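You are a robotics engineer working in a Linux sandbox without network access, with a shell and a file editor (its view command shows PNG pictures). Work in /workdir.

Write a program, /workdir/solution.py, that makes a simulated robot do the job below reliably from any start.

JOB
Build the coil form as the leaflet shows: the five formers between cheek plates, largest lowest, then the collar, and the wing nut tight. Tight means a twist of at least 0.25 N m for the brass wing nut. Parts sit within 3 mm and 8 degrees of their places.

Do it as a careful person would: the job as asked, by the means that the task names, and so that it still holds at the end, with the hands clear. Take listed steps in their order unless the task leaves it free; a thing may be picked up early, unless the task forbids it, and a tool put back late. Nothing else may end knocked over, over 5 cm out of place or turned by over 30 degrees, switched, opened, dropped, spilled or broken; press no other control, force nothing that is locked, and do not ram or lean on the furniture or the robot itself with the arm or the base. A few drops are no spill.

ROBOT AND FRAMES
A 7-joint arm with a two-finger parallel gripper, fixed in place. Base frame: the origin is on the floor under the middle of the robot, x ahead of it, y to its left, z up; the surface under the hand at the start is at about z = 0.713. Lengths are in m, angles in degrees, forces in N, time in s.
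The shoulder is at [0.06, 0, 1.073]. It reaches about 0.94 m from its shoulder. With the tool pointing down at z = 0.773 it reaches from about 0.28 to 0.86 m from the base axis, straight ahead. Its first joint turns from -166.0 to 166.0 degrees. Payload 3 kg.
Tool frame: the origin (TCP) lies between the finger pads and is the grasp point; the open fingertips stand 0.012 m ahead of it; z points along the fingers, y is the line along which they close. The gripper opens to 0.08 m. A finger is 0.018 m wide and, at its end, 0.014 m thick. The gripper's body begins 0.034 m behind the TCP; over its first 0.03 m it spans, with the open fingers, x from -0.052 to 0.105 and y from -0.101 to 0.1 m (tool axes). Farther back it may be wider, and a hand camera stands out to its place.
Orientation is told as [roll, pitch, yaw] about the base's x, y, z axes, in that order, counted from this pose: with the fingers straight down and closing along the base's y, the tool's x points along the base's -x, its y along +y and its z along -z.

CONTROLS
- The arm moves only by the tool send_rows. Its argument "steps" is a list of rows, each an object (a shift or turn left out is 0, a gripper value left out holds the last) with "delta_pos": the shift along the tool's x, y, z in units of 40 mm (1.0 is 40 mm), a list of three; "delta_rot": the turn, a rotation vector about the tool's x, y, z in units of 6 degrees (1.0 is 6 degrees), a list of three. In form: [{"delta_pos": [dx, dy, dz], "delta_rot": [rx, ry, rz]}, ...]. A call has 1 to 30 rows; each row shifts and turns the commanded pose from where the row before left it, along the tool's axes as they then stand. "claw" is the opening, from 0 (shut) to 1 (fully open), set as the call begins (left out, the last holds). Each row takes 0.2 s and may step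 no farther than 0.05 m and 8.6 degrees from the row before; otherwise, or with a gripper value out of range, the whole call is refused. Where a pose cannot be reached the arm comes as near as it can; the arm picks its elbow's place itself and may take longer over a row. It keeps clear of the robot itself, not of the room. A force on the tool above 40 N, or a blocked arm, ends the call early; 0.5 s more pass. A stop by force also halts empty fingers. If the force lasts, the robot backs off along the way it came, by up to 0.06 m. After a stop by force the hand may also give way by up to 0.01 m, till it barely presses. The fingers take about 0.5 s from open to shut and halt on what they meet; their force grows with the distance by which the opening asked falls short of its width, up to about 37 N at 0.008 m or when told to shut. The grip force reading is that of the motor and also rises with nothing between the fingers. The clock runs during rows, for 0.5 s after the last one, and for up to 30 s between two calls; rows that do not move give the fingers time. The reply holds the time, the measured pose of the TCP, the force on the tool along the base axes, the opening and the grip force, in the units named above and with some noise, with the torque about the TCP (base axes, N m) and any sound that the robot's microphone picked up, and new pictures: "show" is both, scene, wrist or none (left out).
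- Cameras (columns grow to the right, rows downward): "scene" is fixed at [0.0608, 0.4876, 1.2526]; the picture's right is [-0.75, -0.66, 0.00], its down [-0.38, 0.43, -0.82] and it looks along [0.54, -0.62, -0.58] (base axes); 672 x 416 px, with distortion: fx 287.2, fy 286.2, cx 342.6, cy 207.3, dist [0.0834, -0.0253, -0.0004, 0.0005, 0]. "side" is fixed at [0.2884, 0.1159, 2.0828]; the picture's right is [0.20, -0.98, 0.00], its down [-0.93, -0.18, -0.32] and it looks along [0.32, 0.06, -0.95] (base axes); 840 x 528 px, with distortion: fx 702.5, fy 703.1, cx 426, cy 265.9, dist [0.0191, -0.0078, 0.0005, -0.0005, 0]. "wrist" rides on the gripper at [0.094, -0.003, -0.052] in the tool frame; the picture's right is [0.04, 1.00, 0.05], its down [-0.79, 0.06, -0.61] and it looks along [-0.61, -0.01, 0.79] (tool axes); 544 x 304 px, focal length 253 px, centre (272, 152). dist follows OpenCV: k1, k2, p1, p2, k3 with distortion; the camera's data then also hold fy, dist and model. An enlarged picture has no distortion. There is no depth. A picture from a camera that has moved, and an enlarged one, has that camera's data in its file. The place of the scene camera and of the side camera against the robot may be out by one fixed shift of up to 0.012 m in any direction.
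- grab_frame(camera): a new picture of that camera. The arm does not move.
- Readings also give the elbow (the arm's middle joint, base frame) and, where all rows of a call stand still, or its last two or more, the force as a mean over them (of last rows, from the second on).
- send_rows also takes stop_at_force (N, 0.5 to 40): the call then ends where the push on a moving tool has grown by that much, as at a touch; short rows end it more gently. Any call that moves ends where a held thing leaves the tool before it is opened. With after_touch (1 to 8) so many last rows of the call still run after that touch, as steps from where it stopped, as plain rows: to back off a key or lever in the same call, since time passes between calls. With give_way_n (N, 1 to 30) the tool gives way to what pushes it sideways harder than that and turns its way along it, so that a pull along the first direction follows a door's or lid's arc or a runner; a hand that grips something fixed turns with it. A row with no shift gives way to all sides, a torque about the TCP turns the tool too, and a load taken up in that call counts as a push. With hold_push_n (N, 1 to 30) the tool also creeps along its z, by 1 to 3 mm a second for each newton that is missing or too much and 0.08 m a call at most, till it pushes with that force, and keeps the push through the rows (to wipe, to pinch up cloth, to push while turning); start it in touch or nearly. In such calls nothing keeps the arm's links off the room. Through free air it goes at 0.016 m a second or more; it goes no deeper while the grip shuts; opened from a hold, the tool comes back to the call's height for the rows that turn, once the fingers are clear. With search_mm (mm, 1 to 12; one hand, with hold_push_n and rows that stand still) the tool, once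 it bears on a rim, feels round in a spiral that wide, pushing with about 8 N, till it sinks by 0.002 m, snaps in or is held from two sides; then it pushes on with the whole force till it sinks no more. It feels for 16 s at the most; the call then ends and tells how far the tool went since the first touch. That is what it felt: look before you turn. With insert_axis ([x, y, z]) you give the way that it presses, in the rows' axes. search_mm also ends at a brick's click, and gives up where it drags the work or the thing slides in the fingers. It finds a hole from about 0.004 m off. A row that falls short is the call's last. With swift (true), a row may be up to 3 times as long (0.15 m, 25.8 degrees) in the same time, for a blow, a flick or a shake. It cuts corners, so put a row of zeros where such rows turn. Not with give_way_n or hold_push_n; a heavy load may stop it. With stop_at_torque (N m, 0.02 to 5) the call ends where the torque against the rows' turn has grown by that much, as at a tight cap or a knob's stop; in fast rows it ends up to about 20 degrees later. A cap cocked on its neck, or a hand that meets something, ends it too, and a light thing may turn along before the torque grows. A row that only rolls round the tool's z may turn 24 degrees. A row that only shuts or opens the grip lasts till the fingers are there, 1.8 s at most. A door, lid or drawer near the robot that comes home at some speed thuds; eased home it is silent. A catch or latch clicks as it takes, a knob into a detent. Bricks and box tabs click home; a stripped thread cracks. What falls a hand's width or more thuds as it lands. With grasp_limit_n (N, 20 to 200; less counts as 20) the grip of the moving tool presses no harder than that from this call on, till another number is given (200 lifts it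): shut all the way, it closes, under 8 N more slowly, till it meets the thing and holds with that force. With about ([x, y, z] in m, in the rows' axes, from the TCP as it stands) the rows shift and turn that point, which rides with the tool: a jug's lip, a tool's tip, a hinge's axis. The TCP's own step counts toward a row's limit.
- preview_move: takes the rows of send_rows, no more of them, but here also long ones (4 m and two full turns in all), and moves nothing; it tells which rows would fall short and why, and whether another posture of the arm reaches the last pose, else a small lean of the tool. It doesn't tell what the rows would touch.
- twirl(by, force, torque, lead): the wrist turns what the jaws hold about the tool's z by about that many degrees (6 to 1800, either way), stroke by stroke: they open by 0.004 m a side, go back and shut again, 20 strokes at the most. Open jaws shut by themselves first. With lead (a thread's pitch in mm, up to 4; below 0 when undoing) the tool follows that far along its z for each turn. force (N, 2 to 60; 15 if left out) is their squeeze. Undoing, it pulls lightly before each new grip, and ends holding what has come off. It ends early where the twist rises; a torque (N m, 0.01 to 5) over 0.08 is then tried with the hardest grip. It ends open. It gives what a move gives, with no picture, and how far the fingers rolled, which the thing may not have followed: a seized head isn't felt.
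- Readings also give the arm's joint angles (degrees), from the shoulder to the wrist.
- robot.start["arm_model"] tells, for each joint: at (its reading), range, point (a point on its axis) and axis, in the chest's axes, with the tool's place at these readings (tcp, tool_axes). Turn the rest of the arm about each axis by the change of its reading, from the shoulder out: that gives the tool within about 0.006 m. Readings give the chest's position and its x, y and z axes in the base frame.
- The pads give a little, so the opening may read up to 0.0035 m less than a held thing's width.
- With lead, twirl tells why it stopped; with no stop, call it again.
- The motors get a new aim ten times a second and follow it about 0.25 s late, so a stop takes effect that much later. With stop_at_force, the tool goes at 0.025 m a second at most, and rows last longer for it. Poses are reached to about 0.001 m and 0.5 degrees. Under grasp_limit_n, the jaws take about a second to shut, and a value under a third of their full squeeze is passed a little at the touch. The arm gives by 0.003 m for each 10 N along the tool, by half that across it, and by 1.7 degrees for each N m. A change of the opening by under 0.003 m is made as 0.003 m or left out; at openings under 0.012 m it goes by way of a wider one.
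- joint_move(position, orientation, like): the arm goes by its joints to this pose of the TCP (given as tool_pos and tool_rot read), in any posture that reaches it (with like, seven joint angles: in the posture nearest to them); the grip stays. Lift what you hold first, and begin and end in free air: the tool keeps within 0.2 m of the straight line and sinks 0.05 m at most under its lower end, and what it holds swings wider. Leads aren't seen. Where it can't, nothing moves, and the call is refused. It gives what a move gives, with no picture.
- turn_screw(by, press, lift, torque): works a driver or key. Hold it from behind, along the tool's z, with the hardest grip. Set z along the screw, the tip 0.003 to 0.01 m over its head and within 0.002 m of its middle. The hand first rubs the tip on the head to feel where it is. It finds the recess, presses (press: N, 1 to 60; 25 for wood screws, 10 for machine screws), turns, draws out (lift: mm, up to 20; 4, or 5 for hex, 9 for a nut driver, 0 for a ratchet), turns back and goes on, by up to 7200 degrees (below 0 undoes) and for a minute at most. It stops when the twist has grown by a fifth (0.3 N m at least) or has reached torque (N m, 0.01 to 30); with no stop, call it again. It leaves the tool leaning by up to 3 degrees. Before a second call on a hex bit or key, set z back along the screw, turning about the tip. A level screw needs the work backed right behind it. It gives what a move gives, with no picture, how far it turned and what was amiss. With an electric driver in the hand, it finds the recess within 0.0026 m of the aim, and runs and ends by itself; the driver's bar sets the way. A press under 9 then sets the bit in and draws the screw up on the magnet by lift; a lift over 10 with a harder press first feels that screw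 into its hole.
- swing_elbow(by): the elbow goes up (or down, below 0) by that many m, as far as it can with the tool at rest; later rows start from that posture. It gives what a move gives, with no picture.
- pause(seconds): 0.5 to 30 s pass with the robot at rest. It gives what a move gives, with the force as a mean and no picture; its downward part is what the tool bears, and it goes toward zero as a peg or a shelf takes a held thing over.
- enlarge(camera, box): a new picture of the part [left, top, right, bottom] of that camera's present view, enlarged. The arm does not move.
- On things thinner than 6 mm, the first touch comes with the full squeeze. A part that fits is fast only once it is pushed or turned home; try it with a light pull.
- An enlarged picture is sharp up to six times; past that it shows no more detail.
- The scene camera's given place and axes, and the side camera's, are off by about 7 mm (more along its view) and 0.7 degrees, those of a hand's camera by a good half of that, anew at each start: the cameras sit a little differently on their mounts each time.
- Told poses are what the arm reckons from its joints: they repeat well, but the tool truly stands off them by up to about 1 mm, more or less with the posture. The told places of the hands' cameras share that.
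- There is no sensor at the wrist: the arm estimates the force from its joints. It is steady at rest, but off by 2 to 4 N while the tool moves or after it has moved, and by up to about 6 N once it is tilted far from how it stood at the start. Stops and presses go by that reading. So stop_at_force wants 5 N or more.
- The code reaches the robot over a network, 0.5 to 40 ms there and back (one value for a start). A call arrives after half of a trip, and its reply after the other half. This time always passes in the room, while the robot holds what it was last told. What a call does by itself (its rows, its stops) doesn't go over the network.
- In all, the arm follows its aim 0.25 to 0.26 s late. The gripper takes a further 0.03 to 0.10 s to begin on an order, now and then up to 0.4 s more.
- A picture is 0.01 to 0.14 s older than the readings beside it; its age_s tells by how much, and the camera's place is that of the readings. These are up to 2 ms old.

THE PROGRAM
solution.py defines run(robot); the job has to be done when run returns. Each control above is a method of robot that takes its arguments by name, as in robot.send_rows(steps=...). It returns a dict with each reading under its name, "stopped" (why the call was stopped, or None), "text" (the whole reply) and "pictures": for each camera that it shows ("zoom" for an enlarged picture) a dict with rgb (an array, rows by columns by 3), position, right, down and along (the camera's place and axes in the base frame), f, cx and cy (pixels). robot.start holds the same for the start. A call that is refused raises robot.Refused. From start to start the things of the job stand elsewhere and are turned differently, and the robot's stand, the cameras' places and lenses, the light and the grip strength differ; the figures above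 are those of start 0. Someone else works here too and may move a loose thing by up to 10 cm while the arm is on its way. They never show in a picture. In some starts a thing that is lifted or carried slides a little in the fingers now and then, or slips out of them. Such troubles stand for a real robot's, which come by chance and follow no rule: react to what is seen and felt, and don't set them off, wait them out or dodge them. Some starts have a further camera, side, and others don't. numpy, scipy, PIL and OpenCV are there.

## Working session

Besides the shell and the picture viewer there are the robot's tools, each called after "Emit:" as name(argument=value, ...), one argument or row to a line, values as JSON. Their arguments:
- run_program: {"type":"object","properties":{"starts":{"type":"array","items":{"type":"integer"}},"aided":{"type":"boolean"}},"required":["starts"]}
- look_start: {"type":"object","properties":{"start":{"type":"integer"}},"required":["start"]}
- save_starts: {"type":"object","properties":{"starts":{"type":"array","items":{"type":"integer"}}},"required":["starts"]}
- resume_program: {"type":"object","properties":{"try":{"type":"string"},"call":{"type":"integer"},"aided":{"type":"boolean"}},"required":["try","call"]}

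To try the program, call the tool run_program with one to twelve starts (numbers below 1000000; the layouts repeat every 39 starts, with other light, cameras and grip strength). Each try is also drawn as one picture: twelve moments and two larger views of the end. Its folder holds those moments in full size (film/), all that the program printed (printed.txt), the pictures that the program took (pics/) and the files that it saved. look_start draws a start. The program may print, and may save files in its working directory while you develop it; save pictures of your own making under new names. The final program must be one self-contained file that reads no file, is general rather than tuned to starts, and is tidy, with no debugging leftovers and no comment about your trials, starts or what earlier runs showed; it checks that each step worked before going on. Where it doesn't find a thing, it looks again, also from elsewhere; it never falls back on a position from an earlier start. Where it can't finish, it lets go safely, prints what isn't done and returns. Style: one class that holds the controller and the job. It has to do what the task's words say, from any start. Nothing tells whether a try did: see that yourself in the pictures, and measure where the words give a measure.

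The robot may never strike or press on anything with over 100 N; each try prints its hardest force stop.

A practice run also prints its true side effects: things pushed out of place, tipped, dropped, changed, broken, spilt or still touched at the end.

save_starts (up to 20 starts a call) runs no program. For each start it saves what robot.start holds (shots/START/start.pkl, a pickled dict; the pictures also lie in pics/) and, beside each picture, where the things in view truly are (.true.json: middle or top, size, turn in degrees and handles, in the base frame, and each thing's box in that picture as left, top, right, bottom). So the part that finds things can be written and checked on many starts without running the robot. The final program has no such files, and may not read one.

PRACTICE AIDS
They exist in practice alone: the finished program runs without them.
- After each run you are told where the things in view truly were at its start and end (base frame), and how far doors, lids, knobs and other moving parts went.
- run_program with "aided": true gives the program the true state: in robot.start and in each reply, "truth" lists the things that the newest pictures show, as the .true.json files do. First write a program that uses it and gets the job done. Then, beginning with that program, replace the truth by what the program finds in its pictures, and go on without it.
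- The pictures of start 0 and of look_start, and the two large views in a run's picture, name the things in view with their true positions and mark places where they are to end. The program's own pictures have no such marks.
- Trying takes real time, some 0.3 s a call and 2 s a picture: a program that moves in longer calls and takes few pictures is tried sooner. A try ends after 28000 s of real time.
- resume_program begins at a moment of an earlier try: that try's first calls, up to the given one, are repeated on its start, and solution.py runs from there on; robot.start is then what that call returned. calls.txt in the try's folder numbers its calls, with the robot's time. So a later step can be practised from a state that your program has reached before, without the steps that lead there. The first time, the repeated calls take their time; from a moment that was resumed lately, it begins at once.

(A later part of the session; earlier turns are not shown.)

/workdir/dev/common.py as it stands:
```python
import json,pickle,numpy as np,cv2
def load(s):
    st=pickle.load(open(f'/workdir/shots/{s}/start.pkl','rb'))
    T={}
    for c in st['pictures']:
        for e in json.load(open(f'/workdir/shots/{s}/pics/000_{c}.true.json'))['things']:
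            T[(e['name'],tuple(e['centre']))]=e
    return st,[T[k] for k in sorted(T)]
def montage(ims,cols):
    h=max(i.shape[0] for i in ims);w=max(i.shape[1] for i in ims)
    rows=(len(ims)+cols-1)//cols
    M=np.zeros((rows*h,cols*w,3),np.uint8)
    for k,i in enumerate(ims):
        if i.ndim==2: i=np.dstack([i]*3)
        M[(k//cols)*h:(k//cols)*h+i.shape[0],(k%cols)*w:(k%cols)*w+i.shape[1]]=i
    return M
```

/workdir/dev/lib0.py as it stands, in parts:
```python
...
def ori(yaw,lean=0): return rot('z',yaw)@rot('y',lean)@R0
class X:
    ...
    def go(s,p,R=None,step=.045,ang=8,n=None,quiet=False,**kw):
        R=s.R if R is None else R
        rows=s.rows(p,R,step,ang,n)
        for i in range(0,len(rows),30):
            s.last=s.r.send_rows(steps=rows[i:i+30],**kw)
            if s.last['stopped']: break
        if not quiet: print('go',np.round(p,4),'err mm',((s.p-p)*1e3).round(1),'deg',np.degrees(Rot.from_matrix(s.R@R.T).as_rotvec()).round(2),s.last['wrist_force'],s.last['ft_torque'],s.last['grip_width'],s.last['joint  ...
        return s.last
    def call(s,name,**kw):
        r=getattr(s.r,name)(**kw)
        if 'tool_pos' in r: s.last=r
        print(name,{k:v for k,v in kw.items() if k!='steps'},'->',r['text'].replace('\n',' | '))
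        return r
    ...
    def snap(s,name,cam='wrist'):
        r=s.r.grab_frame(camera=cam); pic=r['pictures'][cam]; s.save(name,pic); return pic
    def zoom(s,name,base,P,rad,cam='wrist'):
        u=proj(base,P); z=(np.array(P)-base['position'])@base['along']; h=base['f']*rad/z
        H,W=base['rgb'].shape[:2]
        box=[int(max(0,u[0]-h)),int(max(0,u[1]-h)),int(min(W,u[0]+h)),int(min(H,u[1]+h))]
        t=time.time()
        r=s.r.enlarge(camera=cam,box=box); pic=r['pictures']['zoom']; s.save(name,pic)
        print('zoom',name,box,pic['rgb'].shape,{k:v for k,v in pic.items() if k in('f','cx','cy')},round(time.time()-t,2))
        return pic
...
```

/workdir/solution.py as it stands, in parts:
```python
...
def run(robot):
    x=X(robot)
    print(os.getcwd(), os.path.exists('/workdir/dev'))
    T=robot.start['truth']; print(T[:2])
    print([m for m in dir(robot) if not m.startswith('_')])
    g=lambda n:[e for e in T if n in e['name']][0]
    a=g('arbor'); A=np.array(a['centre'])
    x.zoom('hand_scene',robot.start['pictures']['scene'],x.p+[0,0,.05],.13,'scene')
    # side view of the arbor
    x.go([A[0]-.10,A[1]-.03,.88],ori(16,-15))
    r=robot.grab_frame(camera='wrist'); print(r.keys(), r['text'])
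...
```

Emit:
run_program(
  starts=[0],
  aided=true,
)

```text
start 0: the program ran to its end; ended at 37 s after 57 calls; force stops 0; side effects: none; picture: runs/003_start0/film.png
truly, at the start (base frame, m): former arbor middle [0.701, 0.192, 0.785], turned -118.0 degrees; brown cheek plate middle [0.575, 0.512, 0.734], turned 96.0 degrees; red coil former middle [0.695, -0.09, 0.729], turned -95.0 degrees; brown cheek plate middle [0.618, 0.43, 0.734], turned -89.0 degrees; yellow coil former middle [0.8, -0.15, 0.729], turned -19.0 degrees; brown cheek plate middle [0.655, 0.358, 0.734], turned -75.0 degrees; green coil former middle [0.777, -0.026, 0.729], turned 25.0 degrees; brown cheek plate middle [0.706, 0.566, 0.734], turned -75.0 degrees; blue coil former middle [0.683, -0.153, 0.729], turned -36.0 degrees; brown cheek plate middle [0.741, 0.495, 0.734], turned -60.0 degrees; white coil former middle [0.685, -0.033, 0.729], turned 55.0 degrees; brown cheek plate middle [0.779, 0.414, 0.734], turned 118.0 degrees; clamp collar middle [0.578, -0.021, 0.728], turned 4.0 degrees; brass wing nut middle [0.578, -0.116, 0.733], turned 27.0 degrees; cheek board middle [0.678, 0.463, 0.722], turned -65.0 degrees
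truly, at the end (base frame, m): former arbor middle [0.701, 0.192, 0.785], turned -118.0 degrees; brown cheek plate middle [0.575, 0.512, 0.734], turned 96.0 degrees; red coil former middle [0.695, -0.09, 0.729], turned -95.0 degrees; brown cheek plate middle [0.618, 0.43, 0.734], turned -89.0 degrees; yellow coil former middle [0.8, -0.15, 0.729], turned -19.0 degrees; brown cheek plate middle [0.655, 0.358, 0.734], turned -75.0 degrees; green coil former middle [0.777, -0.026, 0.729], turned 25.0 degrees; brown cheek plate middle [0.706, 0.566, 0.734], turned -75.0 degrees; blue coil former middle [0.683, -0.153, 0.729], turned -36.0 degrees; brown cheek plate middle [0.741, 0.495, 0.734], turned -60.0 degrees; white coil former middle [0.685, -0.033, 0.729], turned 55.0 degrees; brown cheek plate middle [0.779, 0.414, 0.734], turned 118.0 degrees; clamp collar middle [0.578, -0.021, 0.728], turned 4.0 degrees; brass wing nut middle [0.578, -0.116, 0.733], turned 27.0 degrees; cheek board middle [0.678, 0.463, 0.722], turned -65.0 degrees; black spacer middle [0.676, 0.499, 0.4], turned -87.0 degrees
, -1.5, -0.1] [0.2, 0.0, -0.09] 0.0802 [31.2, 27.9, 7.2, 102.4, -4.2, 49.8, 40.3] None t 30.7
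go [0.638 0.43  0.784] err mm [-0.6  1.2 -0.2] deg [0.3 0.1 0.1] [-2.9, -0.6, 1.9] [0.1, -0.33, -0.06] 0.0802 [32.3, 52.5, 5.5, 82.1, -5.7, 45.5, 39.6] None t 32.0
zoom pl0z [158, 26, 399, 268] (304, 544, 3) {'f': 317.4, 'cx': 263.8, 'cy': 158.3} 0.3
go [0.538 0.43  0.774] err mm [ 0.1 -0.9  0.6] deg [-0.   0.2  0.3] [-0.7, -0.9, -0.3] [0.15, -0.16, -0.01] 0.0802 [49.2, 40.2, -7.3, 111.8, -17.6, 18.4, 60.0] None t 33.3
zoom pl1z [194, 151, 356, 304] (304, 544, 3) {'f': 502.0, 'cx': 266.0, 'cy': 2.0} 0.23
go [0.668 0.43  0.794] err mm [-23.4  -0.5  -3. ] deg [ 0.18 -9.6  -0.  ] [-2.7, 0.4, 1.4] [0.06, -0.37, 0.01] 0.0802 [29.1, 79.9, 11.4, 28.2, 2.5, 93.5, 32.9] None t 35.2
zoom pl2z [177, 58, 382, 263] (304, 544, 3) {'f': 374.7, 'cx': 260.9, 'cy': 139.4} 0.22
send_rows {} -> time_s: 36.0 | tool_pos: [0.6441, 0.4296, 0.7905] | tool_rot: [0.1, 25.4, 0.1] | wrist_force: [-1.9, 1.1, 0.8] | mean force: [-1.97, 1.02, 0.73] | ft_torque: [0.06, -0.27, 0.09] | grip_width: 0.0802 | finger_force: 0.1 | joint angles: [29.2, 80.0, 11.4, 28.2, 2.5, 93.6, 32.9] | elbow: [0.3361, 0.1729, 1.0481] | joints allow a turn about the tool's z of: [90.0, -240.0] | chest position: [-0.0, 0.0, 1.0731] | chest axes: [[1.0, 0.0, 0.0], [0.0, 1.0, 0.0], [0.0, 0.0, 1.0]]
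send_rows {} -> time_s: 36.7 | tool_pos: [0.6441, 0.4296, 0.7905] | tool_rot: [0.1, 25.4, 0.1] | wrist_force: [-1.9, 1.0, 0.8] | mean force: [-1.94, 1.03, 0.78] | ft_torque: [0.06, -0.26, 0.09] | grip_width: 0.0802 | finger_force: 0.0 | joint angles: [29.2, 80.0, 11.4, 28.2, 2.5, 93.6, 32.9] | elbow: [0.336, 0.173, 1.049] | joints allow a turn about the tool's z of: [90.0, -240.0] | chest position: [-0.0, 0.0, 1.0731] | chest axes: [[1.0, 0.0, 0.0], [0.0, 1.0, 0.0], [0.0, 0.0, 1.0]]
send_rows {} -> time_s: 37.4 | tool_pos: [0.6441, 0.4296, 0.7905] | tool_rot: [0.1, 25.4, 0.1] | wrist_force: [-1.9, 1.0, 0.8] | mean force: [-1.94, 1.03, 0.77] | ft_torque: [0.07, -0.27, 0.1] | grip_width: 0.0802 | finger_force: 0.0 | joint angles: [29.2, 80.0, 11.4, 28.2, 2.5, 93.6, 32.9] | elbow: [0.336, 0.1729, 1.048] | joints allow a turn about the tool's z of: [90.0, -240.0] | chest position: [-0.0, 0.0, 1.0731] | chest axes: [[1.0, 0.0, 0.0], [0.0, 1.0, 0.0], [0.0, 0.0, 1.0]]
preview_move {} -> would fall short: row 1, 2, 3, 4, 5 (row 1: the arm is stretched; short by 0.041 m and 6.0 degrees; no clear posture reaches the last pose from here)
```

```bash
cd /workdir/runs/003_start0; ls . pics | head -120; cat printed.txt | cut -c1-700; head -20 calls.txt
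```

```text
.:
a0.pkl
a0.png
a0t.pkl
a0t.png
a0z.pkl
a0z.png
a1.pkl
a1.png
a1t.pkl
a1t.png
a1z.pkl
a1z.png
a2.pkl
a2.png
a2t.pkl
a2t.png
a2z.pkl
a2z.png
a3.pkl
a3.png
a3t.pkl
a3t.png
a3z.pkl
a3z.png
calls.txt
collar0.pkl
collar0.png
collar0z.pkl
collar0z.png
collar1.pkl
collar1.png
collar1z.pkl
collar1z.png
film
film.png
hand_scene.pkl
hand_scene.png
hand_scene2.pkl
hand_scene2.png
nut0.pkl
nut0.png
nut0z.pkl
nut0z.png
nut1.pkl
nut1.png
nut1z.pkl
nut1z.png
nut2.pkl
nut2.png
nut2z.pkl
nut2z.png
pics
pl0.pkl
pl0.png
pl0z.pkl
pl0z.png
pl1.pkl
pl1.png
pl1z.pkl
pl1z.png
pl2.pkl
pl2.png
pl2z.pkl
pl2z.png
printed.txt
red0.pkl
red0.png
red0z.pkl
red0z.png
solution.py
white0.pkl
white0.png
white0z.pkl
white0z.png

pics:
000_scene.json
000_scene.png
000_side.json
000_side.png
000_wrist.json
000_wrist.png
001_zoom.json
001_zoom.png
003_wrist.json
003_wrist.png
004_wrist.json
004_wrist.png
005_zoom.json
005_zoom.png
006_zoom.json
006_zoom.png
007_zoom.json
007_zoom.png
009_wrist.json
009_wrist.png
010_zoom.json
010_zoom.png
011_zoom.json
011_zoom.png
014_wrist.json
014_wrist.png
015_zoom.json
015_zoom.png
016_zoom.json
016_zoom.png
017_zoom.json
017_zoom.png
019_wrist.json
019_wrist.png
020_zoom.json
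020_zoom.png
021_zoom.json
021_zoom.png
025_wrist.json
025_wrist.png
026_zoom.json
026_zoom.png
028_wrist.json
/workdir/runs/003_start0 True
[{'name': 'former arbor', 'centre': [0.701, 0.192, 0.785], 'size': [0.107, 0.146, 0.145], 'yaw': -118.0, 'tilt': 0, 'foot_top_z': [0.713, 0.858]}, {'name': 'brown cheek plate', 'centre': [0.575, 0.512, 0.734], 'size': [0.055, 0.105, 0.005], 'yaw': 96.0, 'tilt': 0, 'foot_top_z': [0.732, 0.737]}]
['Refused', 'start']
zoom hand_scene [185, 69, 325, 209] (416, 672, 3) {'f': 865.6, 'cx': 594.5, 'cy': 410.7} 0.64
go [0.601 0.162 0.88 ] err mm [0.3 0.2 0.8] deg [0.16 0.15 0.05] [-1.8, 0.8, 0.9] [-0.11, -0.23, 0.07] 0.0802 [15.5, 16.2, 1.1, 134.6, -0.9, 14.3, 1.3] None t 1.4
dict_keys(['stopped', 'text', 'taken', 'truth', 'pictures']) taken
dict_keys(['stopped', 'text', '4.31 times; it has an f, cx and cy of its own', 'truth', 'pictures']) 4.31 times; it has an f, cx and cy of its own {'position': array([0.5014, 0.1303, 0.9056]), 'right': array([-0.2989,  0.953 , -0.0514]), 'down': array([0.565 , 0.2201, 0.7951]), 'along': array([ 0.769 ,  0.2085, -0.6042]), 'f': 1087.9, 'cx': 795.2, 'cy': 438.3, 'age_s': 0.022} (304, 544, 3)
zoom a0z [193, 99, 362, 268] (304, 544, 3) {'f': 454.5, 'cx': 262.1, 'cy': 95.3} 0.27
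zoom a0t [238, 206, 312, 279] (304, 544, 3) {'f': 1052.2, 'cx': 259.5, 'cy': -224.9} 0.21
go [0.701 0.192 0.89 ] err mm [-0.8  0.5 -0.7] deg [-0.36 -0.04 -0.1 ] [-1.1, 0.6, 0.1] [-0.08, -0.2, 0.09] 0.0802 [23.4, 33.2, -7.5, 99.3, 5.0, 47.9, 41.9] None t 3.3
zoom a1z [169, 12, 393, 236] (304, 544, 3) {'f': 342.9, 'cx': 259.8, 'cy': 190.0} 0.22
zoom a1t [224, 122, 334, 232] (304, 544, 3) {'f': 698.3, 'cx': 252.7, 'cy': 82.9} 0.22
go [0.701 0.192 0.89 ] err mm [ 1.2 -0.7 -0.2] deg [-0.01 -0.22  0.2 ] [-0.2, 1.4, 0.2] [0.05, 0.09, -0.1] 0.0802 [8.6, 33.4, 9.0, 99.0, -6.8, 48.0, -41.5] None t 6.2
zoom a2z [171, 11, 395, 235] (304, 544, 3) {'f': 342.9, 'cx': 257.1, 'cy': 191.4} 0.23
zoom a2t [227, 121, 337, 231] (304, 544, 3) {'f': 698.3, 'cx': 244.4, 'cy': 85.7} 0.31
zoom hand_scene2 [175, 115, 279, 219] (416, 672, 3) {'f': 1157.4, 'cx': 792.5, 'cy': 368.7} 0.57
go [0.661 0.192 0.89 ] err mm [-1.2  0.2  0.8] deg [-0.08 -0.   -0.06] [1.5, -0.6, 1.7] [0.13, 0.11, 0.19] 0.0802 [13.9, 24.2, -1.8, 120.5, -80.9, 6.5, -88.6] None t 10.0
zoom a3z [204, 72, 355, 223] (304, 544, 3) {'f': 508.7, 'cx': 256.9, 'cy': 161.1} 0.21
zoom a3t [246, 117, 315, 186] (304, 544, 3) {'f': 1113.2, 'cx': 234.6, 'cy': 154.2} 0.21
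go [0.58 0.05 0.92] err mm [ 0.7 -1.1 -0.8] deg [ 0.3  0.1 -0. ] [-1.7, 1.0, 0.5] [-0.1, -0.29, 0.01] 0.0802 [8.3, 8.7, -3.0, 132.3, 1.3, 39.1, 4.4] None t 15.1
go [ 0.598 -0.116  0.773] err mm [ 0.3 -0.1  0.5] deg [ 0.2  0.1 -0. ] [-0.6, 0.2, 1.3] [-0.21, -0.13, 0.13] 0.0802 [-4.8, 31.6, -6.5, 125.1, 8.8, 23.9, -18.4] None t 16.6
zoom nut0z [217, 93, 346, 222] (304, 544, 3) {'f': 595.4, 'cx': 249.6, 'cy': 139.0} 0.23
go [ 0.628 -0.116  0.773] err mm [0.  0.9 0. ] deg [-0.49 -0.2   0.04] [-1.6, -1.7, 2.4] [0.24, -0.24, -0.01] 0.0802 [-1.5, 50.9, -10.0, 85.5, 1.5, 78.3, -10.9] None t 18.2
zoom nut1z [225, 80, 337, 192] (304, 544, 3) {'f': 685.8, 'cx': 247.6, 'cy': 195.4} 0.28
go [ 0.578 -0.116  0.763] err mm [ 0.2 -0.8 -0.1] deg [ 0.18 -0.13 -0.08] [0.2, -0.2, 3.2] [0.01, -0.05, -0.04] 0.0802 [10.3, 32.9, -18.9, 130.1, 21.8, 16.7, 36.8] None t 20.7
zoom nut2z [215, 136, 341, 263] (304, 544, 3) {'f': 604.8, 'cx': 257.6, 'cy': 38.3} 0.26
go [ 0.598 -0.021  0.768] err mm [-0.4  0.4  0. ] deg [-0.   0.4  0.4] [-0.7, -1.3, 1.7] [0.05, 0.0, 0.12] 0.0802 [2.3, 30.9, -3.9, 127.4, 5.4, 22.2, -6.4] None t 22.9
zoom collar0z [216, 96, 345, 224] (304, 544, 3) {'f': 600.1, 'cx': 251.8, 'cy': 133.0} 0.23
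go [ 0.628 -0.021  0.768] err mm [ 0.2 -0.5  0.5] deg [ 0.25 -0.2  -0.17] [-2.7, 0.7, 2.8] [-0.21, -0.37, 0.17] 0.0802 [2.1, 49.6, -4.9, 87.9, 2.8, 77.4, -3.6] None t 24.4
zoom collar1z [226, 80, 337, 191] (304, 544, 3) {'f': 692.0, 'cx': 246.0, 'cy': 197.2} 0.27
go [ 0.705 -0.033  0.769] err mm [0.3 0.1 0.2] deg [-0.2  0.  -0.1] [-1.4, -1.3, 0.9] [0.21, -0.15, 0.0] 0.0802 [1.1, 42.9, -4.2, 103.3, 4.8, 34.0, -5.7] None t 25.9
zoom white0z [216, 94, 346, 223] (304, 544, 3) {'f': 595.4, 'cx': 250.8, 'cy': 136.7} 0.2
go [ 0.715 -0.09   0.769] err mm [-0.6  0.4 -0.9] deg [-0.1  0.  -0.1] [-1.8, 0.7, 1.1] [-0.06, -0.13, -0.14] 0.0802 [-3.8, 45.0, -4.2, 99.3, 5.0, 35.9, -10.8] None t 26.9
zoom red0z [173, 53, 389, 269] (304, 544, 3) {'f': 355.6, 'cx': 259.3, 'cy': 139.3} 0.25
go [0.58 0.05 0.92] err mm [-0.2 -1.  -0.1] deg [-0.3 -0.1 -0.2] [0.0, -0.7, 0.5] [0.08, 0.08, 0.05] 0.0802 [9.2, 8.4, -3.7, 132.6, 0.4, 38.9, 5.3] None t 28.6
go [0.58 0.4  0.92] err mm [-1.7  0.6  3. ] deg [0.2 0.  0. ] [1.1, -1.5, -0.1] [0.2, 0.0, -0.09] 0.0802 [31.2, 27.9, 7.2, 102.4, -4.2, 49.8, 40.3] None t 30.7
go [0.638 0.43  0.784] err mm [-0.6  1.2 -0.2] deg [0.3 0.1 0.1] [-2.9, -0.6, 1.9] [0.1, -0.33, -0.06] 0.0802 [32.3, 52.5, 5.5, 82.1, -5.7, 45.5, 39.6] None t 32.0
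zoom pl0z [158, 26, 399, 268] (304, 544, 3) {'f': 317.4, 'cx': 263.8, 'cy': 158.3} 0.3
go [0.538 0.43  0.774] err mm [ 0.1 -0.9  0.6] deg [-0.   0.2  0.3] [-0.7, -0.9, -0.3] [0.15, -0.16, -0.01] 0.0802 [49.2, 40.2, -7.3, 111.8, -17.6, 18.4, 60.0] None t 33.3
zoom pl1z [194, 151, 356, 304] (304, 544, 3) {'f': 502.0, 'cx': 266.0, 'cy': 2.0} 0.23
go [0.668 0.43  0.794] err mm [-23.4  -0.5  -3. ] deg [ 0.18 -9.6  -0.  ] [-2.7, 0.4, 1.4] [0.06, -0.37, 0.01] 0.0802 [29.1, 79.9, 11.4, 28.2, 2.5, 93.5, 32.9] None t 35.2
zoom pl2z [177, 58, 382, 263] (304, 544, 3) {'f': 374.7, 'cx': 260.9, 'cy': 139.4} 0.22
send_rows {} -> time_s: 36.0 | tool_pos: [0.6441, 0.4296, 0.7905] | tool_rot: [0.1, 25.4, 0.1] | wrist_force: [-1.9, 1.1, 0.8] | mean force: [-1.97, 1.02, 0.73] | ft_torque: [0.06, -0.27, 0.09] | grip_width: 0.0802 | finger_force: 0.1 | joint angles: [29.2, 80.0, 11.4, 28.2, 2.5, 93.6, 32.9] | elbow: [0.3361, 0.1729, 1.0481] | joints allow a turn about the tool's z of: [90.0, -240.0] | chest position: [-0.0, 0.0, 1.0731] | chest axes: [[1.0, 0.0, 0.0], [0.0, 1.0, 0.0], [0.0, 0.0, 1.0]]
send_rows {} -> time_s: 36.7 | tool_pos: [0.6441, 0.4296, 0.7905] | tool_rot: [0.1, 25.4, 0.1] | wrist_force: [-1.9, 1.0, 0.8] | mean force: [-1.94, 1.03, 0.78] | ft_torque: [0.06, -0.26, 0.09] | grip_width: 0.0802 | finger_force: 0.0 | joint angles: [29.2, 80.0, 11.4, 28.2, 2.5, 93.6, 32.9] | elbow: [0.336, 0.173, 1.049] | joints allow a turn about the tool's z of: [90.0, -240.0] | chest position: [-0.0, 0.0, 1.0731] | chest axes: [[1.0, 0.0, 0.0], [0.0, 1.0, 0.0], [0.0, 0.0, 1.0]]
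send_rows {} -> time_s: 37.4 | tool_pos: [0.6441, 0.4296, 0.7905] | tool_rot: [0.1, 25.4, 0.1] | wrist_force: [-1.9, 1.0, 0.8] | mean force: [-1.94, 1.03, 0.77] | ft_torque: [0.07, -0.27, 0.1] | grip_width: 0.0802 | finger_force: 0.0 | joint angles: [29.2, 80.0, 11.4, 28.2, 2.5, 93.6, 32.9] | elbow: [0.336, 0.1729, 1.048] | joints allow a turn about the tool's z of: [90.0, -240.0] | chest position: [-0.0, 0.0, 1.0731] | chest axes: [[1.0, 0.0, 0.0], [0.0, 1.0, 0.0], [0.0, 0.0, 1.0]]
preview_move {} -> would fall short: row 1, 2, 3, 4, 5 (row 1: the arm is stretched; short by 0.041 m and 6.0 degrees; no clear posture reaches the last pose from here)
1 0.0 s enlarge
2 1.4 s send_rows
3 1.4 s grab_frame
4 1.4 s grab_frame
5 1.4 s enlarge
6 1.4 s enlarge
7 1.4 s enlarge
8 3.3 s send_rows
9 3.3 s grab_frame
10 3.3 s enlarge
11 3.3 s enlarge
12 6.2 s send_rows
13 6.2 s grab_frame
14 6.2 s enlarge
15 6.2 s enlarge
16 6.3 s enlarge
17 10.0 s send_rows
18 10.0 s grab_frame
19 10.0 s enlarge
20 10.0 s enlarge
```

```bash
cd /workdir && cat > dev/mont.py <<'E'
import sys;sys.path.insert(0,'/workdir/dev')
from common import *
import os
out=sys.argv[1];cols=int(sys.argv[2]);sc=float(sys.argv[3])
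ims=[]
for f in sys.argv[4:]:
    im=cv2.imread(f)
    if sc!=1: im=cv2.resize(im,None,fx=sc,fy=sc,interpolation=cv2.INTER_AREA if sc<1 else cv2.INTER_CUBIC)
    cv2.putText(im,os.path.basename(f)[:-4],(3,14),0,.5,(0,255,255),1); ims.append(im)
cv2.imwrite(out,montage(ims,cols))
E
cd runs/003_start0; python3 ../../dev/mont.py ../../dev/a.png 3 1 a0.png a0z.png a0t.png a1.png a1z.png a1t.png a2.png a2z.png a2t.png a3.png a3z.png a3t.png; python3 ../../dev/mont.py ../../dev/b.png 3 1 nut?z.png collar?z.png white0z.png red0z.png pl?z.png pl1.png nut0.png;  python3 ../../dev/mont.py ../../dev/c.png 2 1.3 hand_scene.png hand_scene2.png
```

```text
(no output)
```

View /workdir/dev/a.png

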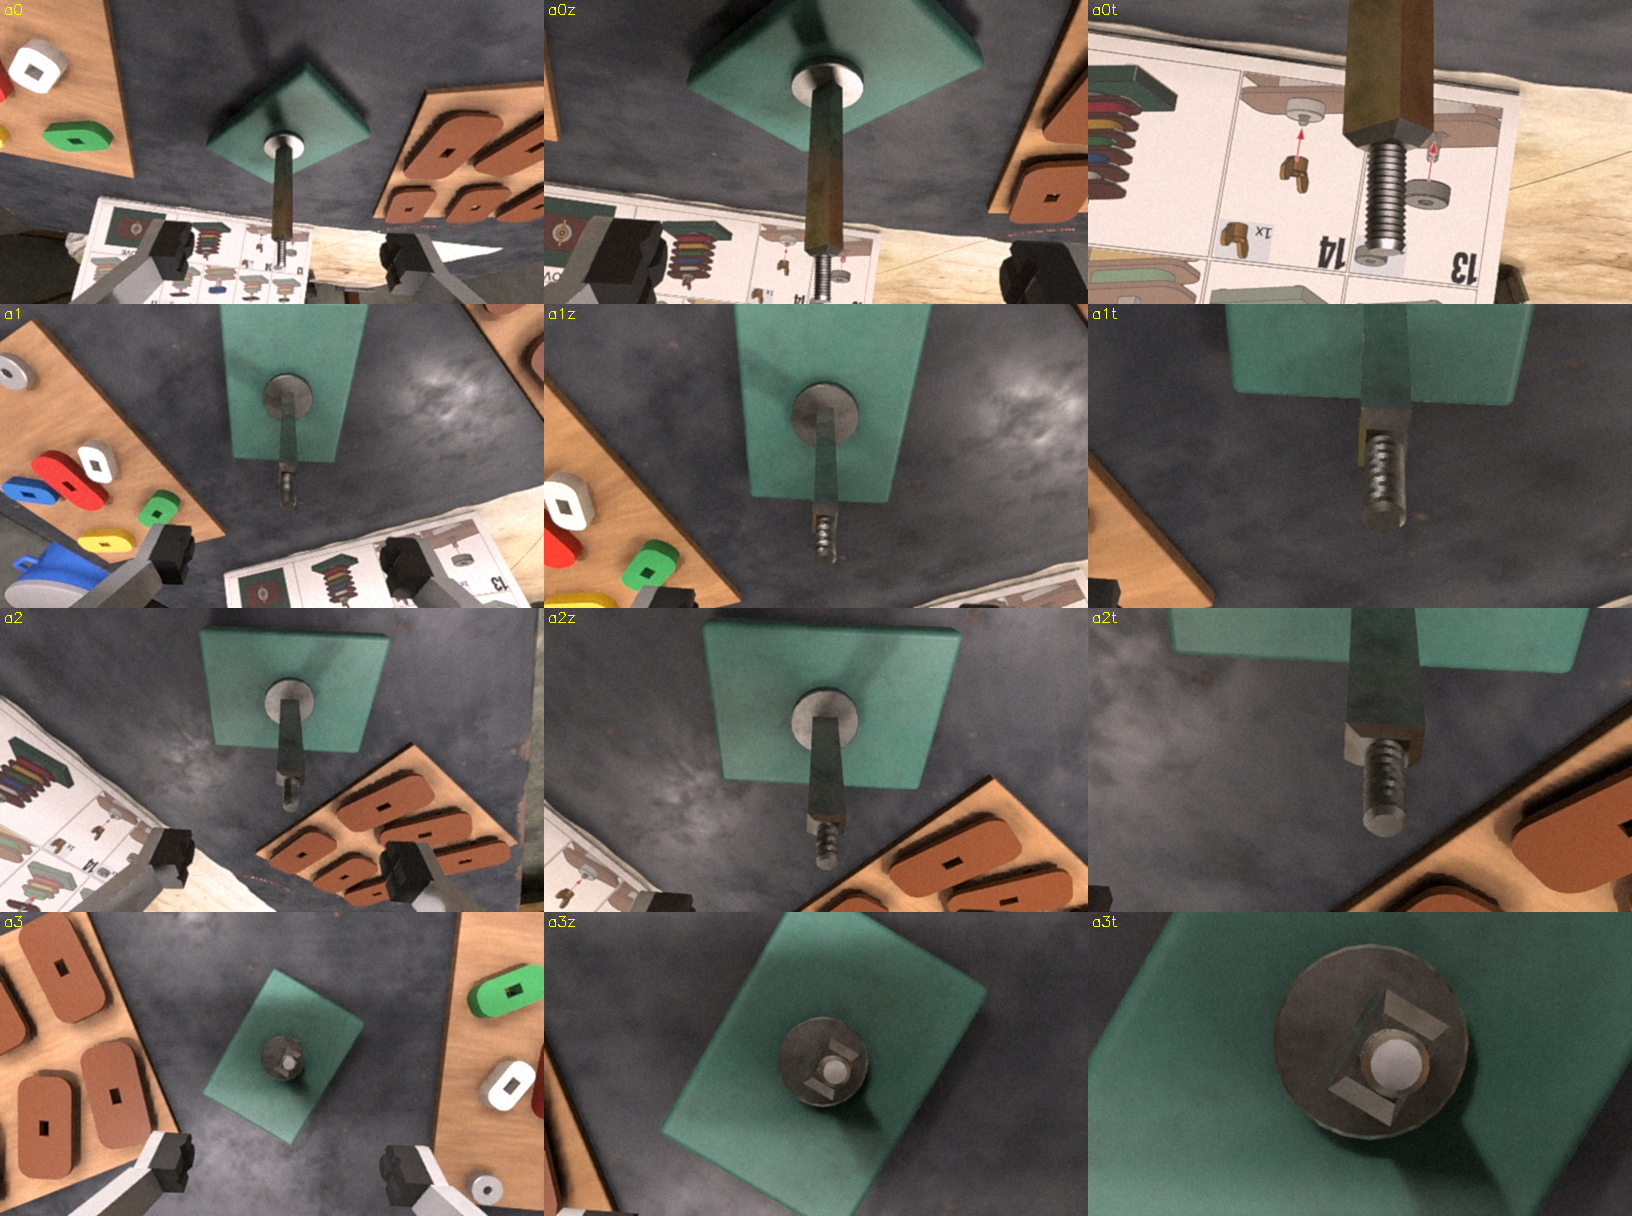

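View /workdir/dev/b.png

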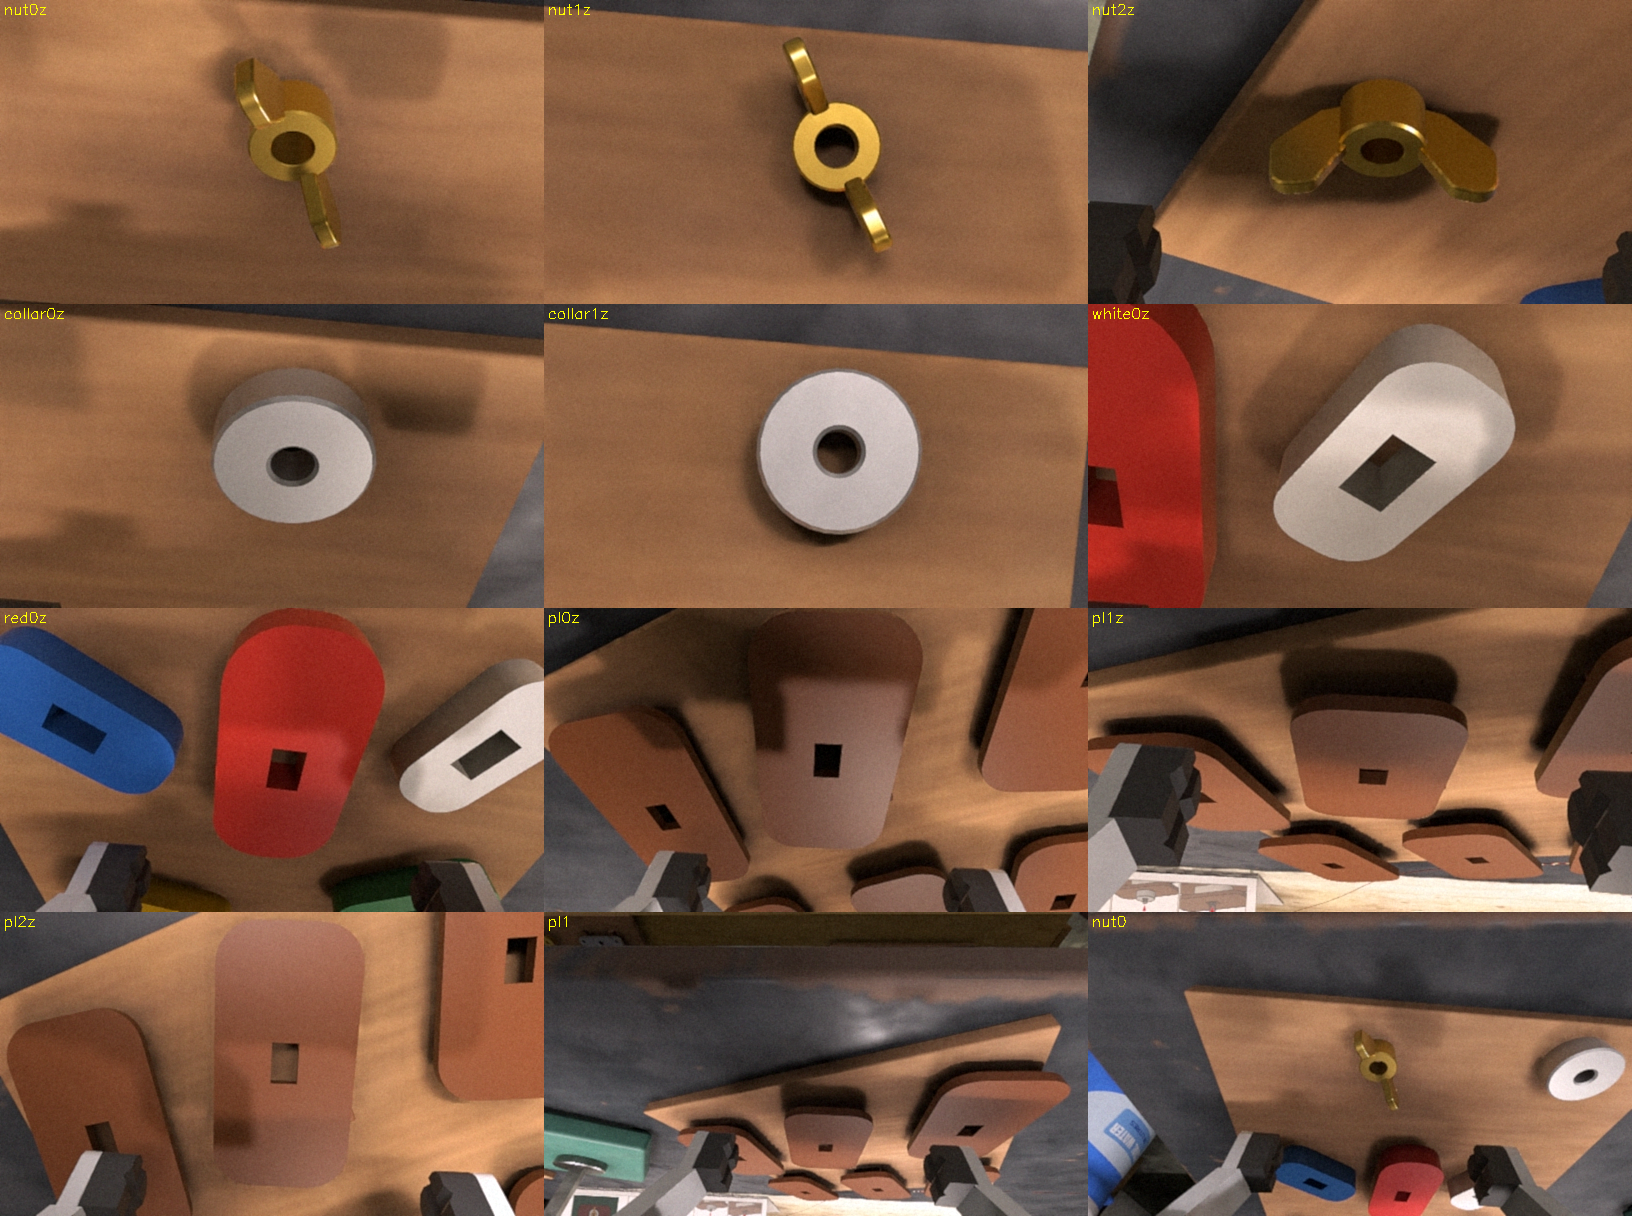

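View /workdir/dev/c.png

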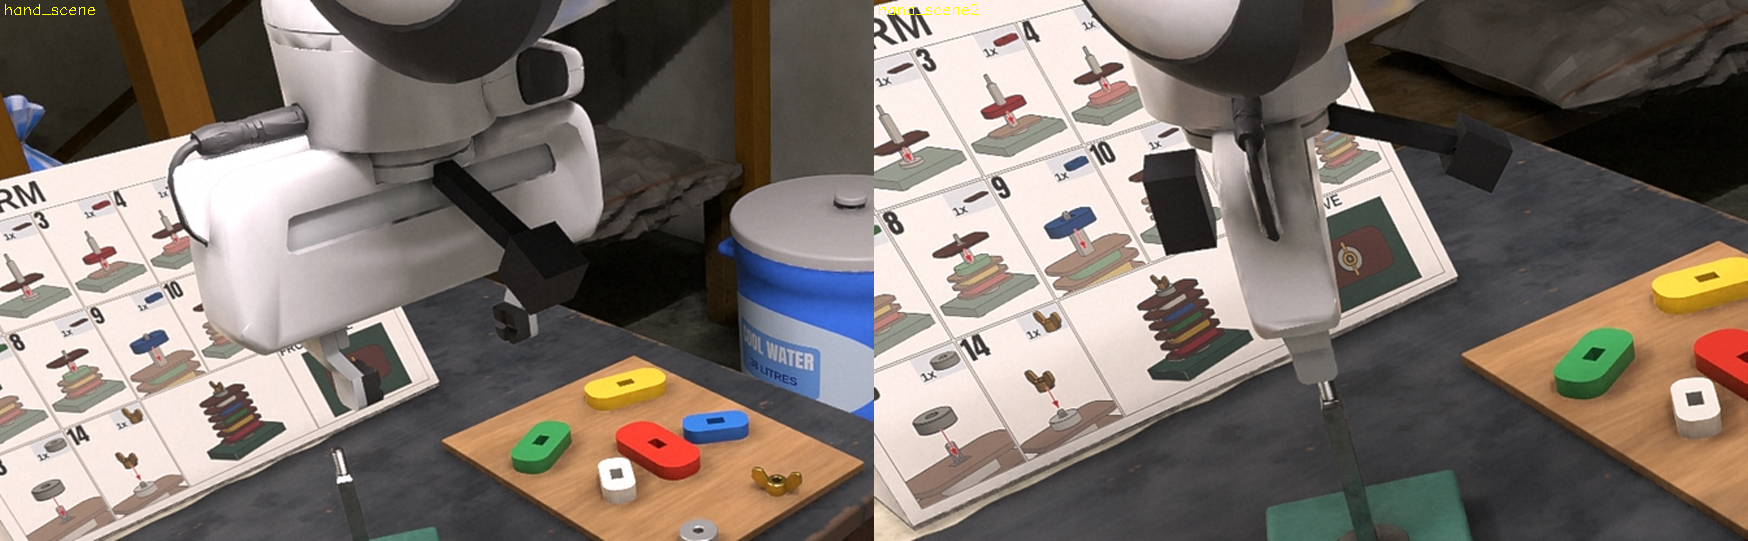

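Emit:
save_starts(
  starts=[39,40,43,78,82,1000,5003,77777,123456,999999],
)

```text
shots/39: start.pkl, pics/000_scene.true.json, pics/000_wrist.true.json, pics/000_side.true.json
shots/40: start.pkl, pics/000_scene.true.json, pics/000_wrist.true.json, pics/000_side.true.json
shots/43: start.pkl, pics/000_scene.true.json, pics/000_wrist.true.json, pics/000_side.true.json
shots/78: start.pkl, pics/000_scene.true.json, pics/000_wrist.true.json, pics/000_side.true.json
shots/82: start.pkl, pics/000_scene.true.json, pics/000_wrist.true.json, pics/000_side.true.json
shots/1000: start.pkl, pics/000_scene.true.json, pics/000_wrist.true.json, pics/000_side.true.json
shots/5003: start.pkl, pics/000_scene.true.json, pics/000_wrist.true.json, pics/000_side.true.json
shots/77777: start.pkl, pics/000_scene.true.json, pics/000_wrist.true.json, pics/000_side.true.json
shots/123456: start.pkl, pics/000_scene.true.json, pics/000_wrist.true.json, pics/000_side.true.json
shots/999999: start.pkl, pics/000_scene.true.json, pics/000_wrist.true.json, pics/000_side.true.json
```

```bash
cd /workdir && python3 -c "
import sys;sys.path.insert(0,'dev')
from common import *
for s in [0,39,78,4,43,82]:
    st,T=load(s)
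    print(s,st['tool_pos'],list(st['pictures']),st['pictures']['scene']['position'],st['chest position'])
    for e in T:
        if any(k in e['name'] for k in ['nut','arbor','red','yel']): print('   ',e['name'],e['centre'],e['size'],e['yaw'],e['tilt'])
for s in [1000, 5003, 77777, 123456, 999999]: print(s,list(load(s)[0]['pictures']))
for s in range(39):
    st,T=load(s)
    out=[]
    for e in T:
        if any(k in e['name'] for k in ['plate','coil former','nut','collar']):
            r=np.hypot(e['centre'][0]-.06,e['centre'][1]); az=np.degrees(np.arctan2(e['centre'][1],e['centre'][0]-.06))
            if r>0.775 or r<0.42: out.append('%s r%.3f ang%d'%(e['name'][:5],r,(e['yaw']+90-az+90)%180-90))
    a=[e for e in T if 'arbor' in e['name']][0]
    az=np.degrees(np.arctan2(a['centre'][1],a['centre'][0]-.06))
    print(s,'arbor r%.2f ang%d'%(np.hypot(a['centre'][0]-.06,a['centre'][1]),(a['yaw']+90-az+90)%180-90),out)
"
```

```text
0 [0.5185, 0.2104, 0.9976] ['scene', 'wrist', 'side'] [0.0608 0.4876 1.2526] [-0.0, 0.0, 1.0731]
    brass wing nut [0.578, -0.116, 0.733] [0.044, 0.018, 0.021] 27.0 0
    former arbor [0.701, 0.192, 0.785] [0.107, 0.146, 0.145] -118.0 0
    red coil former [0.695, -0.09, 0.729] [0.043, 0.09, 0.014] -95.0 0
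    yellow coil former [0.8, -0.15, 0.729] [0.039, 0.08, 0.014] -19.0 0
39 [0.4186, 0.3718, 1.0051] ['scene', 'wrist', 'side'] [ 0.4129 -0.6404  1.412 ] [-0.0, -0.0002, 1.0731]
    brass wing nut [0.578, -0.116, 0.733] [0.044, 0.018, 0.021] 27.0 0
    former arbor [0.701, 0.192, 0.785] [0.107, 0.146, 0.145] -118.0 0
    red coil former [0.695, -0.09, 0.729] [0.043, 0.09, 0.014] -95.0 0
    yellow coil former [0.8, -0.15, 0.729] [0.039, 0.08, 0.014] -19.0 0
78 [0.4797, 0.1883, 1.0453] ['scene', 'wrist', 'side'] [0.0641 0.4919 1.2522] [-0.0002, -0.0002, 1.0731]
    brass wing nut [0.578, -0.116, 0.733] [0.044, 0.018, 0.021] 27.0 0
    former arbor [0.701, 0.192, 0.785] [0.107, 0.146, 0.145] -118.0 0
    red coil former [0.695, -0.09, 0.729] [0.043, 0.09, 0.014] -95.0 0
    yellow coil former [0.8, -0.15, 0.729] [0.039, 0.08, 0.014] -19.0 0
4 [0.4347, 0.2484, 1.022] ['scene', 'wrist', 'side'] [ 0.2228 -0.4825  1.2425] [-0.0001, -0.0, 1.0729]
    brass wing nut [0.609, 0.2, 0.719] [0.046, 0.018, 0.022] -103.0 90
    former arbor [0.524, 0.469, 0.777] [0.112, 0.153, 0.152] -129.0 0
    red coil former [0.664, 0.32, 0.717] [0.045, 0.094, 0.014] 157.0 0
    yellow coil former [0.753, 0.333, 0.717] [0.041, 0.084, 0.014] 108.0 0
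43 [0.4682, 0.056, 1.0543] ['scene', 'wrist', 'side'] [ 0.2334 -0.6361  1.246 ] [0.0002, 0.0, 1.0731]
    brass wing nut [0.609, 0.2, 0.719] [0.046, 0.018, 0.022] -103.0 90
    former arbor [0.524, 0.469, 0.777] [0.112, 0.153, 0.152] -129.0 0
    red coil former [0.664, 0.32, 0.717] [0.045, 0.094, 0.014] 157.0 0
    yellow coil former [0.753, 0.333, 0.717] [0.041, 0.084, 0.014] 108.0 0
82 [0.408, 0.3184, 0.9588] ['scene', 'wrist', 'side'] [ 0.2309 -0.6333  1.4088] [0.0001, -0.0, 1.0728]
    brass wing nut [0.609, 0.2, 0.719] [0.046, 0.018, 0.022] -103.0 90
    former arbor [0.524, 0.469, 0.777] [0.112, 0.153, 0.152] -129.0 0
    red coil former [0.664, 0.32, 0.717] [0.045, 0.094, 0.014] 157.0 0
    yellow coil former [0.753, 0.333, 0.717] [0.041, 0.084, 0.014] 108.0 0
1000 ['scene', 'wrist', 'side']
5003 ['scene', 'wrist', 'side']
77777 ['scene', 'wrist', 'side']
123456 ['scene', 'wrist', 'side']
999999 ['scene', 'wrist', 'side']
0 arbor r0.67 ang-44 ['brown r0.859 ang-26', 'brown r0.842 ang-6', 'brown r0.830 ang-1']
1 arbor r0.61 ang-54 ['brown r0.812 ang-19', 'brown r0.794 ang-32', 'brown r0.778 ang-14']
2 arbor r0.46 ang-8 ['clamp r0.411 ang30']
3 arbor r0.51 ang-76 ['clamp r0.385 ang7']
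4 arbor r0.66 ang-84 ['brown r0.798 ang-5', 'brown r0.778 ang5']
5 arbor r0.58 ang21 ['brass r0.415 ang-13', 'clamp r0.383 ang-11']
6 arbor r0.58 ang24 ['brown r0.775 ang-45']
7 arbor r0.59 ang13 []
8 arbor r0.59 ang-37 []
9 arbor r0.58 ang-45 ['brown r0.826 ang-74']
10 arbor r0.65 ang86 ['brown r0.852 ang-40', 'brown r0.796 ang-44']
11 arbor r0.63 ang-74 ['yello r0.777 ang-22']
12 arbor r0.74 ang74 ['brown r0.805 ang-32', 'brown r0.782 ang0', 'green r0.785 ang35', 'red c r0.824 ang63']
13 arbor r0.69 ang-16 ['brown r0.840 ang-52', 'brown r0.788 ang-30', 'yello r0.796 ang66']
14 arbor r0.61 ang-37 ['blue  r0.789 ang20', 'yello r0.858 ang78']
15 arbor r0.66 ang60 ['brown r0.815 ang-47', 'brown r0.777 ang-23']
16 arbor r0.73 ang2 ['brown r0.808 ang-34', 'green r0.832 ang75', 'red c r0.782 ang-25']
17 arbor r0.64 ang82 []
18 arbor r0.57 ang9 []
19 arbor r0.61 ang-2 []
20 arbor r0.56 ang-42 ['brown r0.818 ang-23']
21 arbor r0.51 ang11 ['clamp r0.409 ang-18']
22 arbor r0.59 ang-71 ['brown r0.832 ang-66']
23 arbor r0.75 ang-78 ['brown r0.848 ang-41', 'brown r0.808 ang-24', 'green r0.778 ang2', 'red c r0.787 ang-4']
24 arbor r0.64 ang76 ['brown r0.814 ang4', 'brown r0.782 ang-21']
25 arbor r0.69 ang48 ['green r0.783 ang-62', 'red c r0.865 ang3']
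26 arbor r0.63 ang71 ['brown r0.330 ang-6', 'brown r0.349 ang30', 'brown r0.385 ang29', 'yello r0.856 ang87']
27 arbor r0.53 ang36 ['clamp r0.388 ang-8']
28 arbor r0.70 ang82 ['brown r0.859 ang-16', 'brown r0.818 ang-26', 'brown r0.787 ang-17']
29 arbor r0.63 ang75 ['brown r0.801 ang-32']
30 arbor r0.70 ang-24 ['brown r0.845 ang-50', 'brown r0.787 ang-38', 'red c r0.776 ang9']
31 arbor r0.61 ang-9 ['brown r0.779 ang-49']
32 arbor r0.63 ang-35 ['yello r0.784 ang38']
33 arbor r0.60 ang-44 ['brass r0.362 ang-30', 'brown r0.811 ang-75', 'brown r0.850 ang-70', 'clamp r0.375 ang63']
34 arbor r0.74 ang-8 ['brown r0.830 ang-9', 'brown r0.790 ang-23', 'green r0.777 ang-12', 'yello r0.785 ang-86']
35 arbor r0.68 ang72 ['brown r0.811 ang-42', 'brown r0.779 ang-23', 'yello r0.798 ang-61']
36 arbor r0.63 ang13 ['brown r0.813 ang-39']
37 arbor r0.59 ang18 ['brown r0.782 ang-49']
38 arbor r0.72 ang0 ['brown r0.826 ang-44', 'red c r0.830 ang77']
```

```bash
cd /workdir && cat dev/lib0.py > solution.py; cat >> solution.py <<'E'
def run(robot):
    x=X(robot)
    T=robot.start['truth']
    g=lambda n:[e for e in T if n in e['name']][0]
    a=g('arbor'); A=np.array(a['centre']); top=a['foot_top_z'][1]
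    # small steps
    P=np.array([.6,.3,.92])
    for i in range(4): x.go(P,ori(20))
    for i in range(8):
        x.last=robot.send_rows(steps=[dict(delta_pos=[.0002/.04,0,0])]); print('  dx', ((x.p-P)*1e3).round(1),x.last['tool_rot'],x.last['wrist_force'])
    for i in range(8):
        x.last=robot.send_rows(steps=[dict(delta_pos=[0,.0002/.04,0])]); print('  dy', ((x.p-P)*1e3).round(1),x.last['tool_rot'],x.last['wrist_force'])
    for i in range(3):
        x.last=robot.send_rows(steps=[{}]*5); print('  0', ((x.p-P)*1e3).round(1),x.last['tool_rot'],x.last['wrist_force'])
    def pick_place(C,yaw,d,lean,w,name,zg,depth):
        R=ori(yaw,lean); u=ori(yaw)[:,0]
        G=np.array(C)-d*u; G[2]=zg
        x.go([G[0],G[1],.9],R)
        x.go(G+[0,0,.04],R,claw=min(1,(w+.016)/.08))
        x.go(G,R,step=.01); x.go(G,R)
        x.snap(name+'_pre')
        x.call('send_rows',steps=[{}],claw=0)
        x.go([G[0],G[1],.9],R,step=.03)
        x.snap(name+'_held')
        R=ori(-28,lean); u=ori(-28)[:,0]
        Q=A-d*u; Q[2]=top+.015+(zg-C[2])
        x.go([Q[0],Q[1],.9],R)
        x.go(Q,R); x.go(Q,R)
        x.snap(name+'_over')
        for k in range(int(depth/.005)):
            Q[2]-=.005
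            r=x.go(Q,R,step=.0025,stop_at_force=8)
            if k%4==3: x.snap(name+'_in%02d'%k)
            if r['stopped']: print(r['text']); break
        x.snap(name+'_low')
        x.zoom(name+'_sc',robot.start['pictures']['scene'],[A[0],A[1],.82],.1,'scene')
        x.call('send_rows',steps=[{}],claw=min(1,(w+.016)/.08))
        x.snap(name+'_rel')
        x.go([Q[0],Q[1],.9],R)
        x.zoom(name+'_sc2',robot.start['pictures']['scene'],[A[0],A[1],.82],.1,'scene')
    pick_place([0.618, 0.43, 0.7345],1,.035,0,.055,'p1',.738,.12)
    pick_place([0.695, -0.09, 0.729],-5,.022,20,.043,'red',.738,.12)
    pick_place([0.655, 0.358, 0.7345],15,.0,0,.055,'p2',.738,.05)
    C=np.array([0.618, 0.43, 0.734])
    x.go([.6,.4,.9],ori(20))
    x.go(C+[0.02,0,.06],ori(0,0))
    b=x.snap('pl0'); x.zoom('pl0z',b,C,.06)
    x.go(C+[0.0,0,.06],ori(90,0))
    b=x.snap('pl1'); x.zoom('pl1z',b,C,.06)
E
```

```text
(no output)
```

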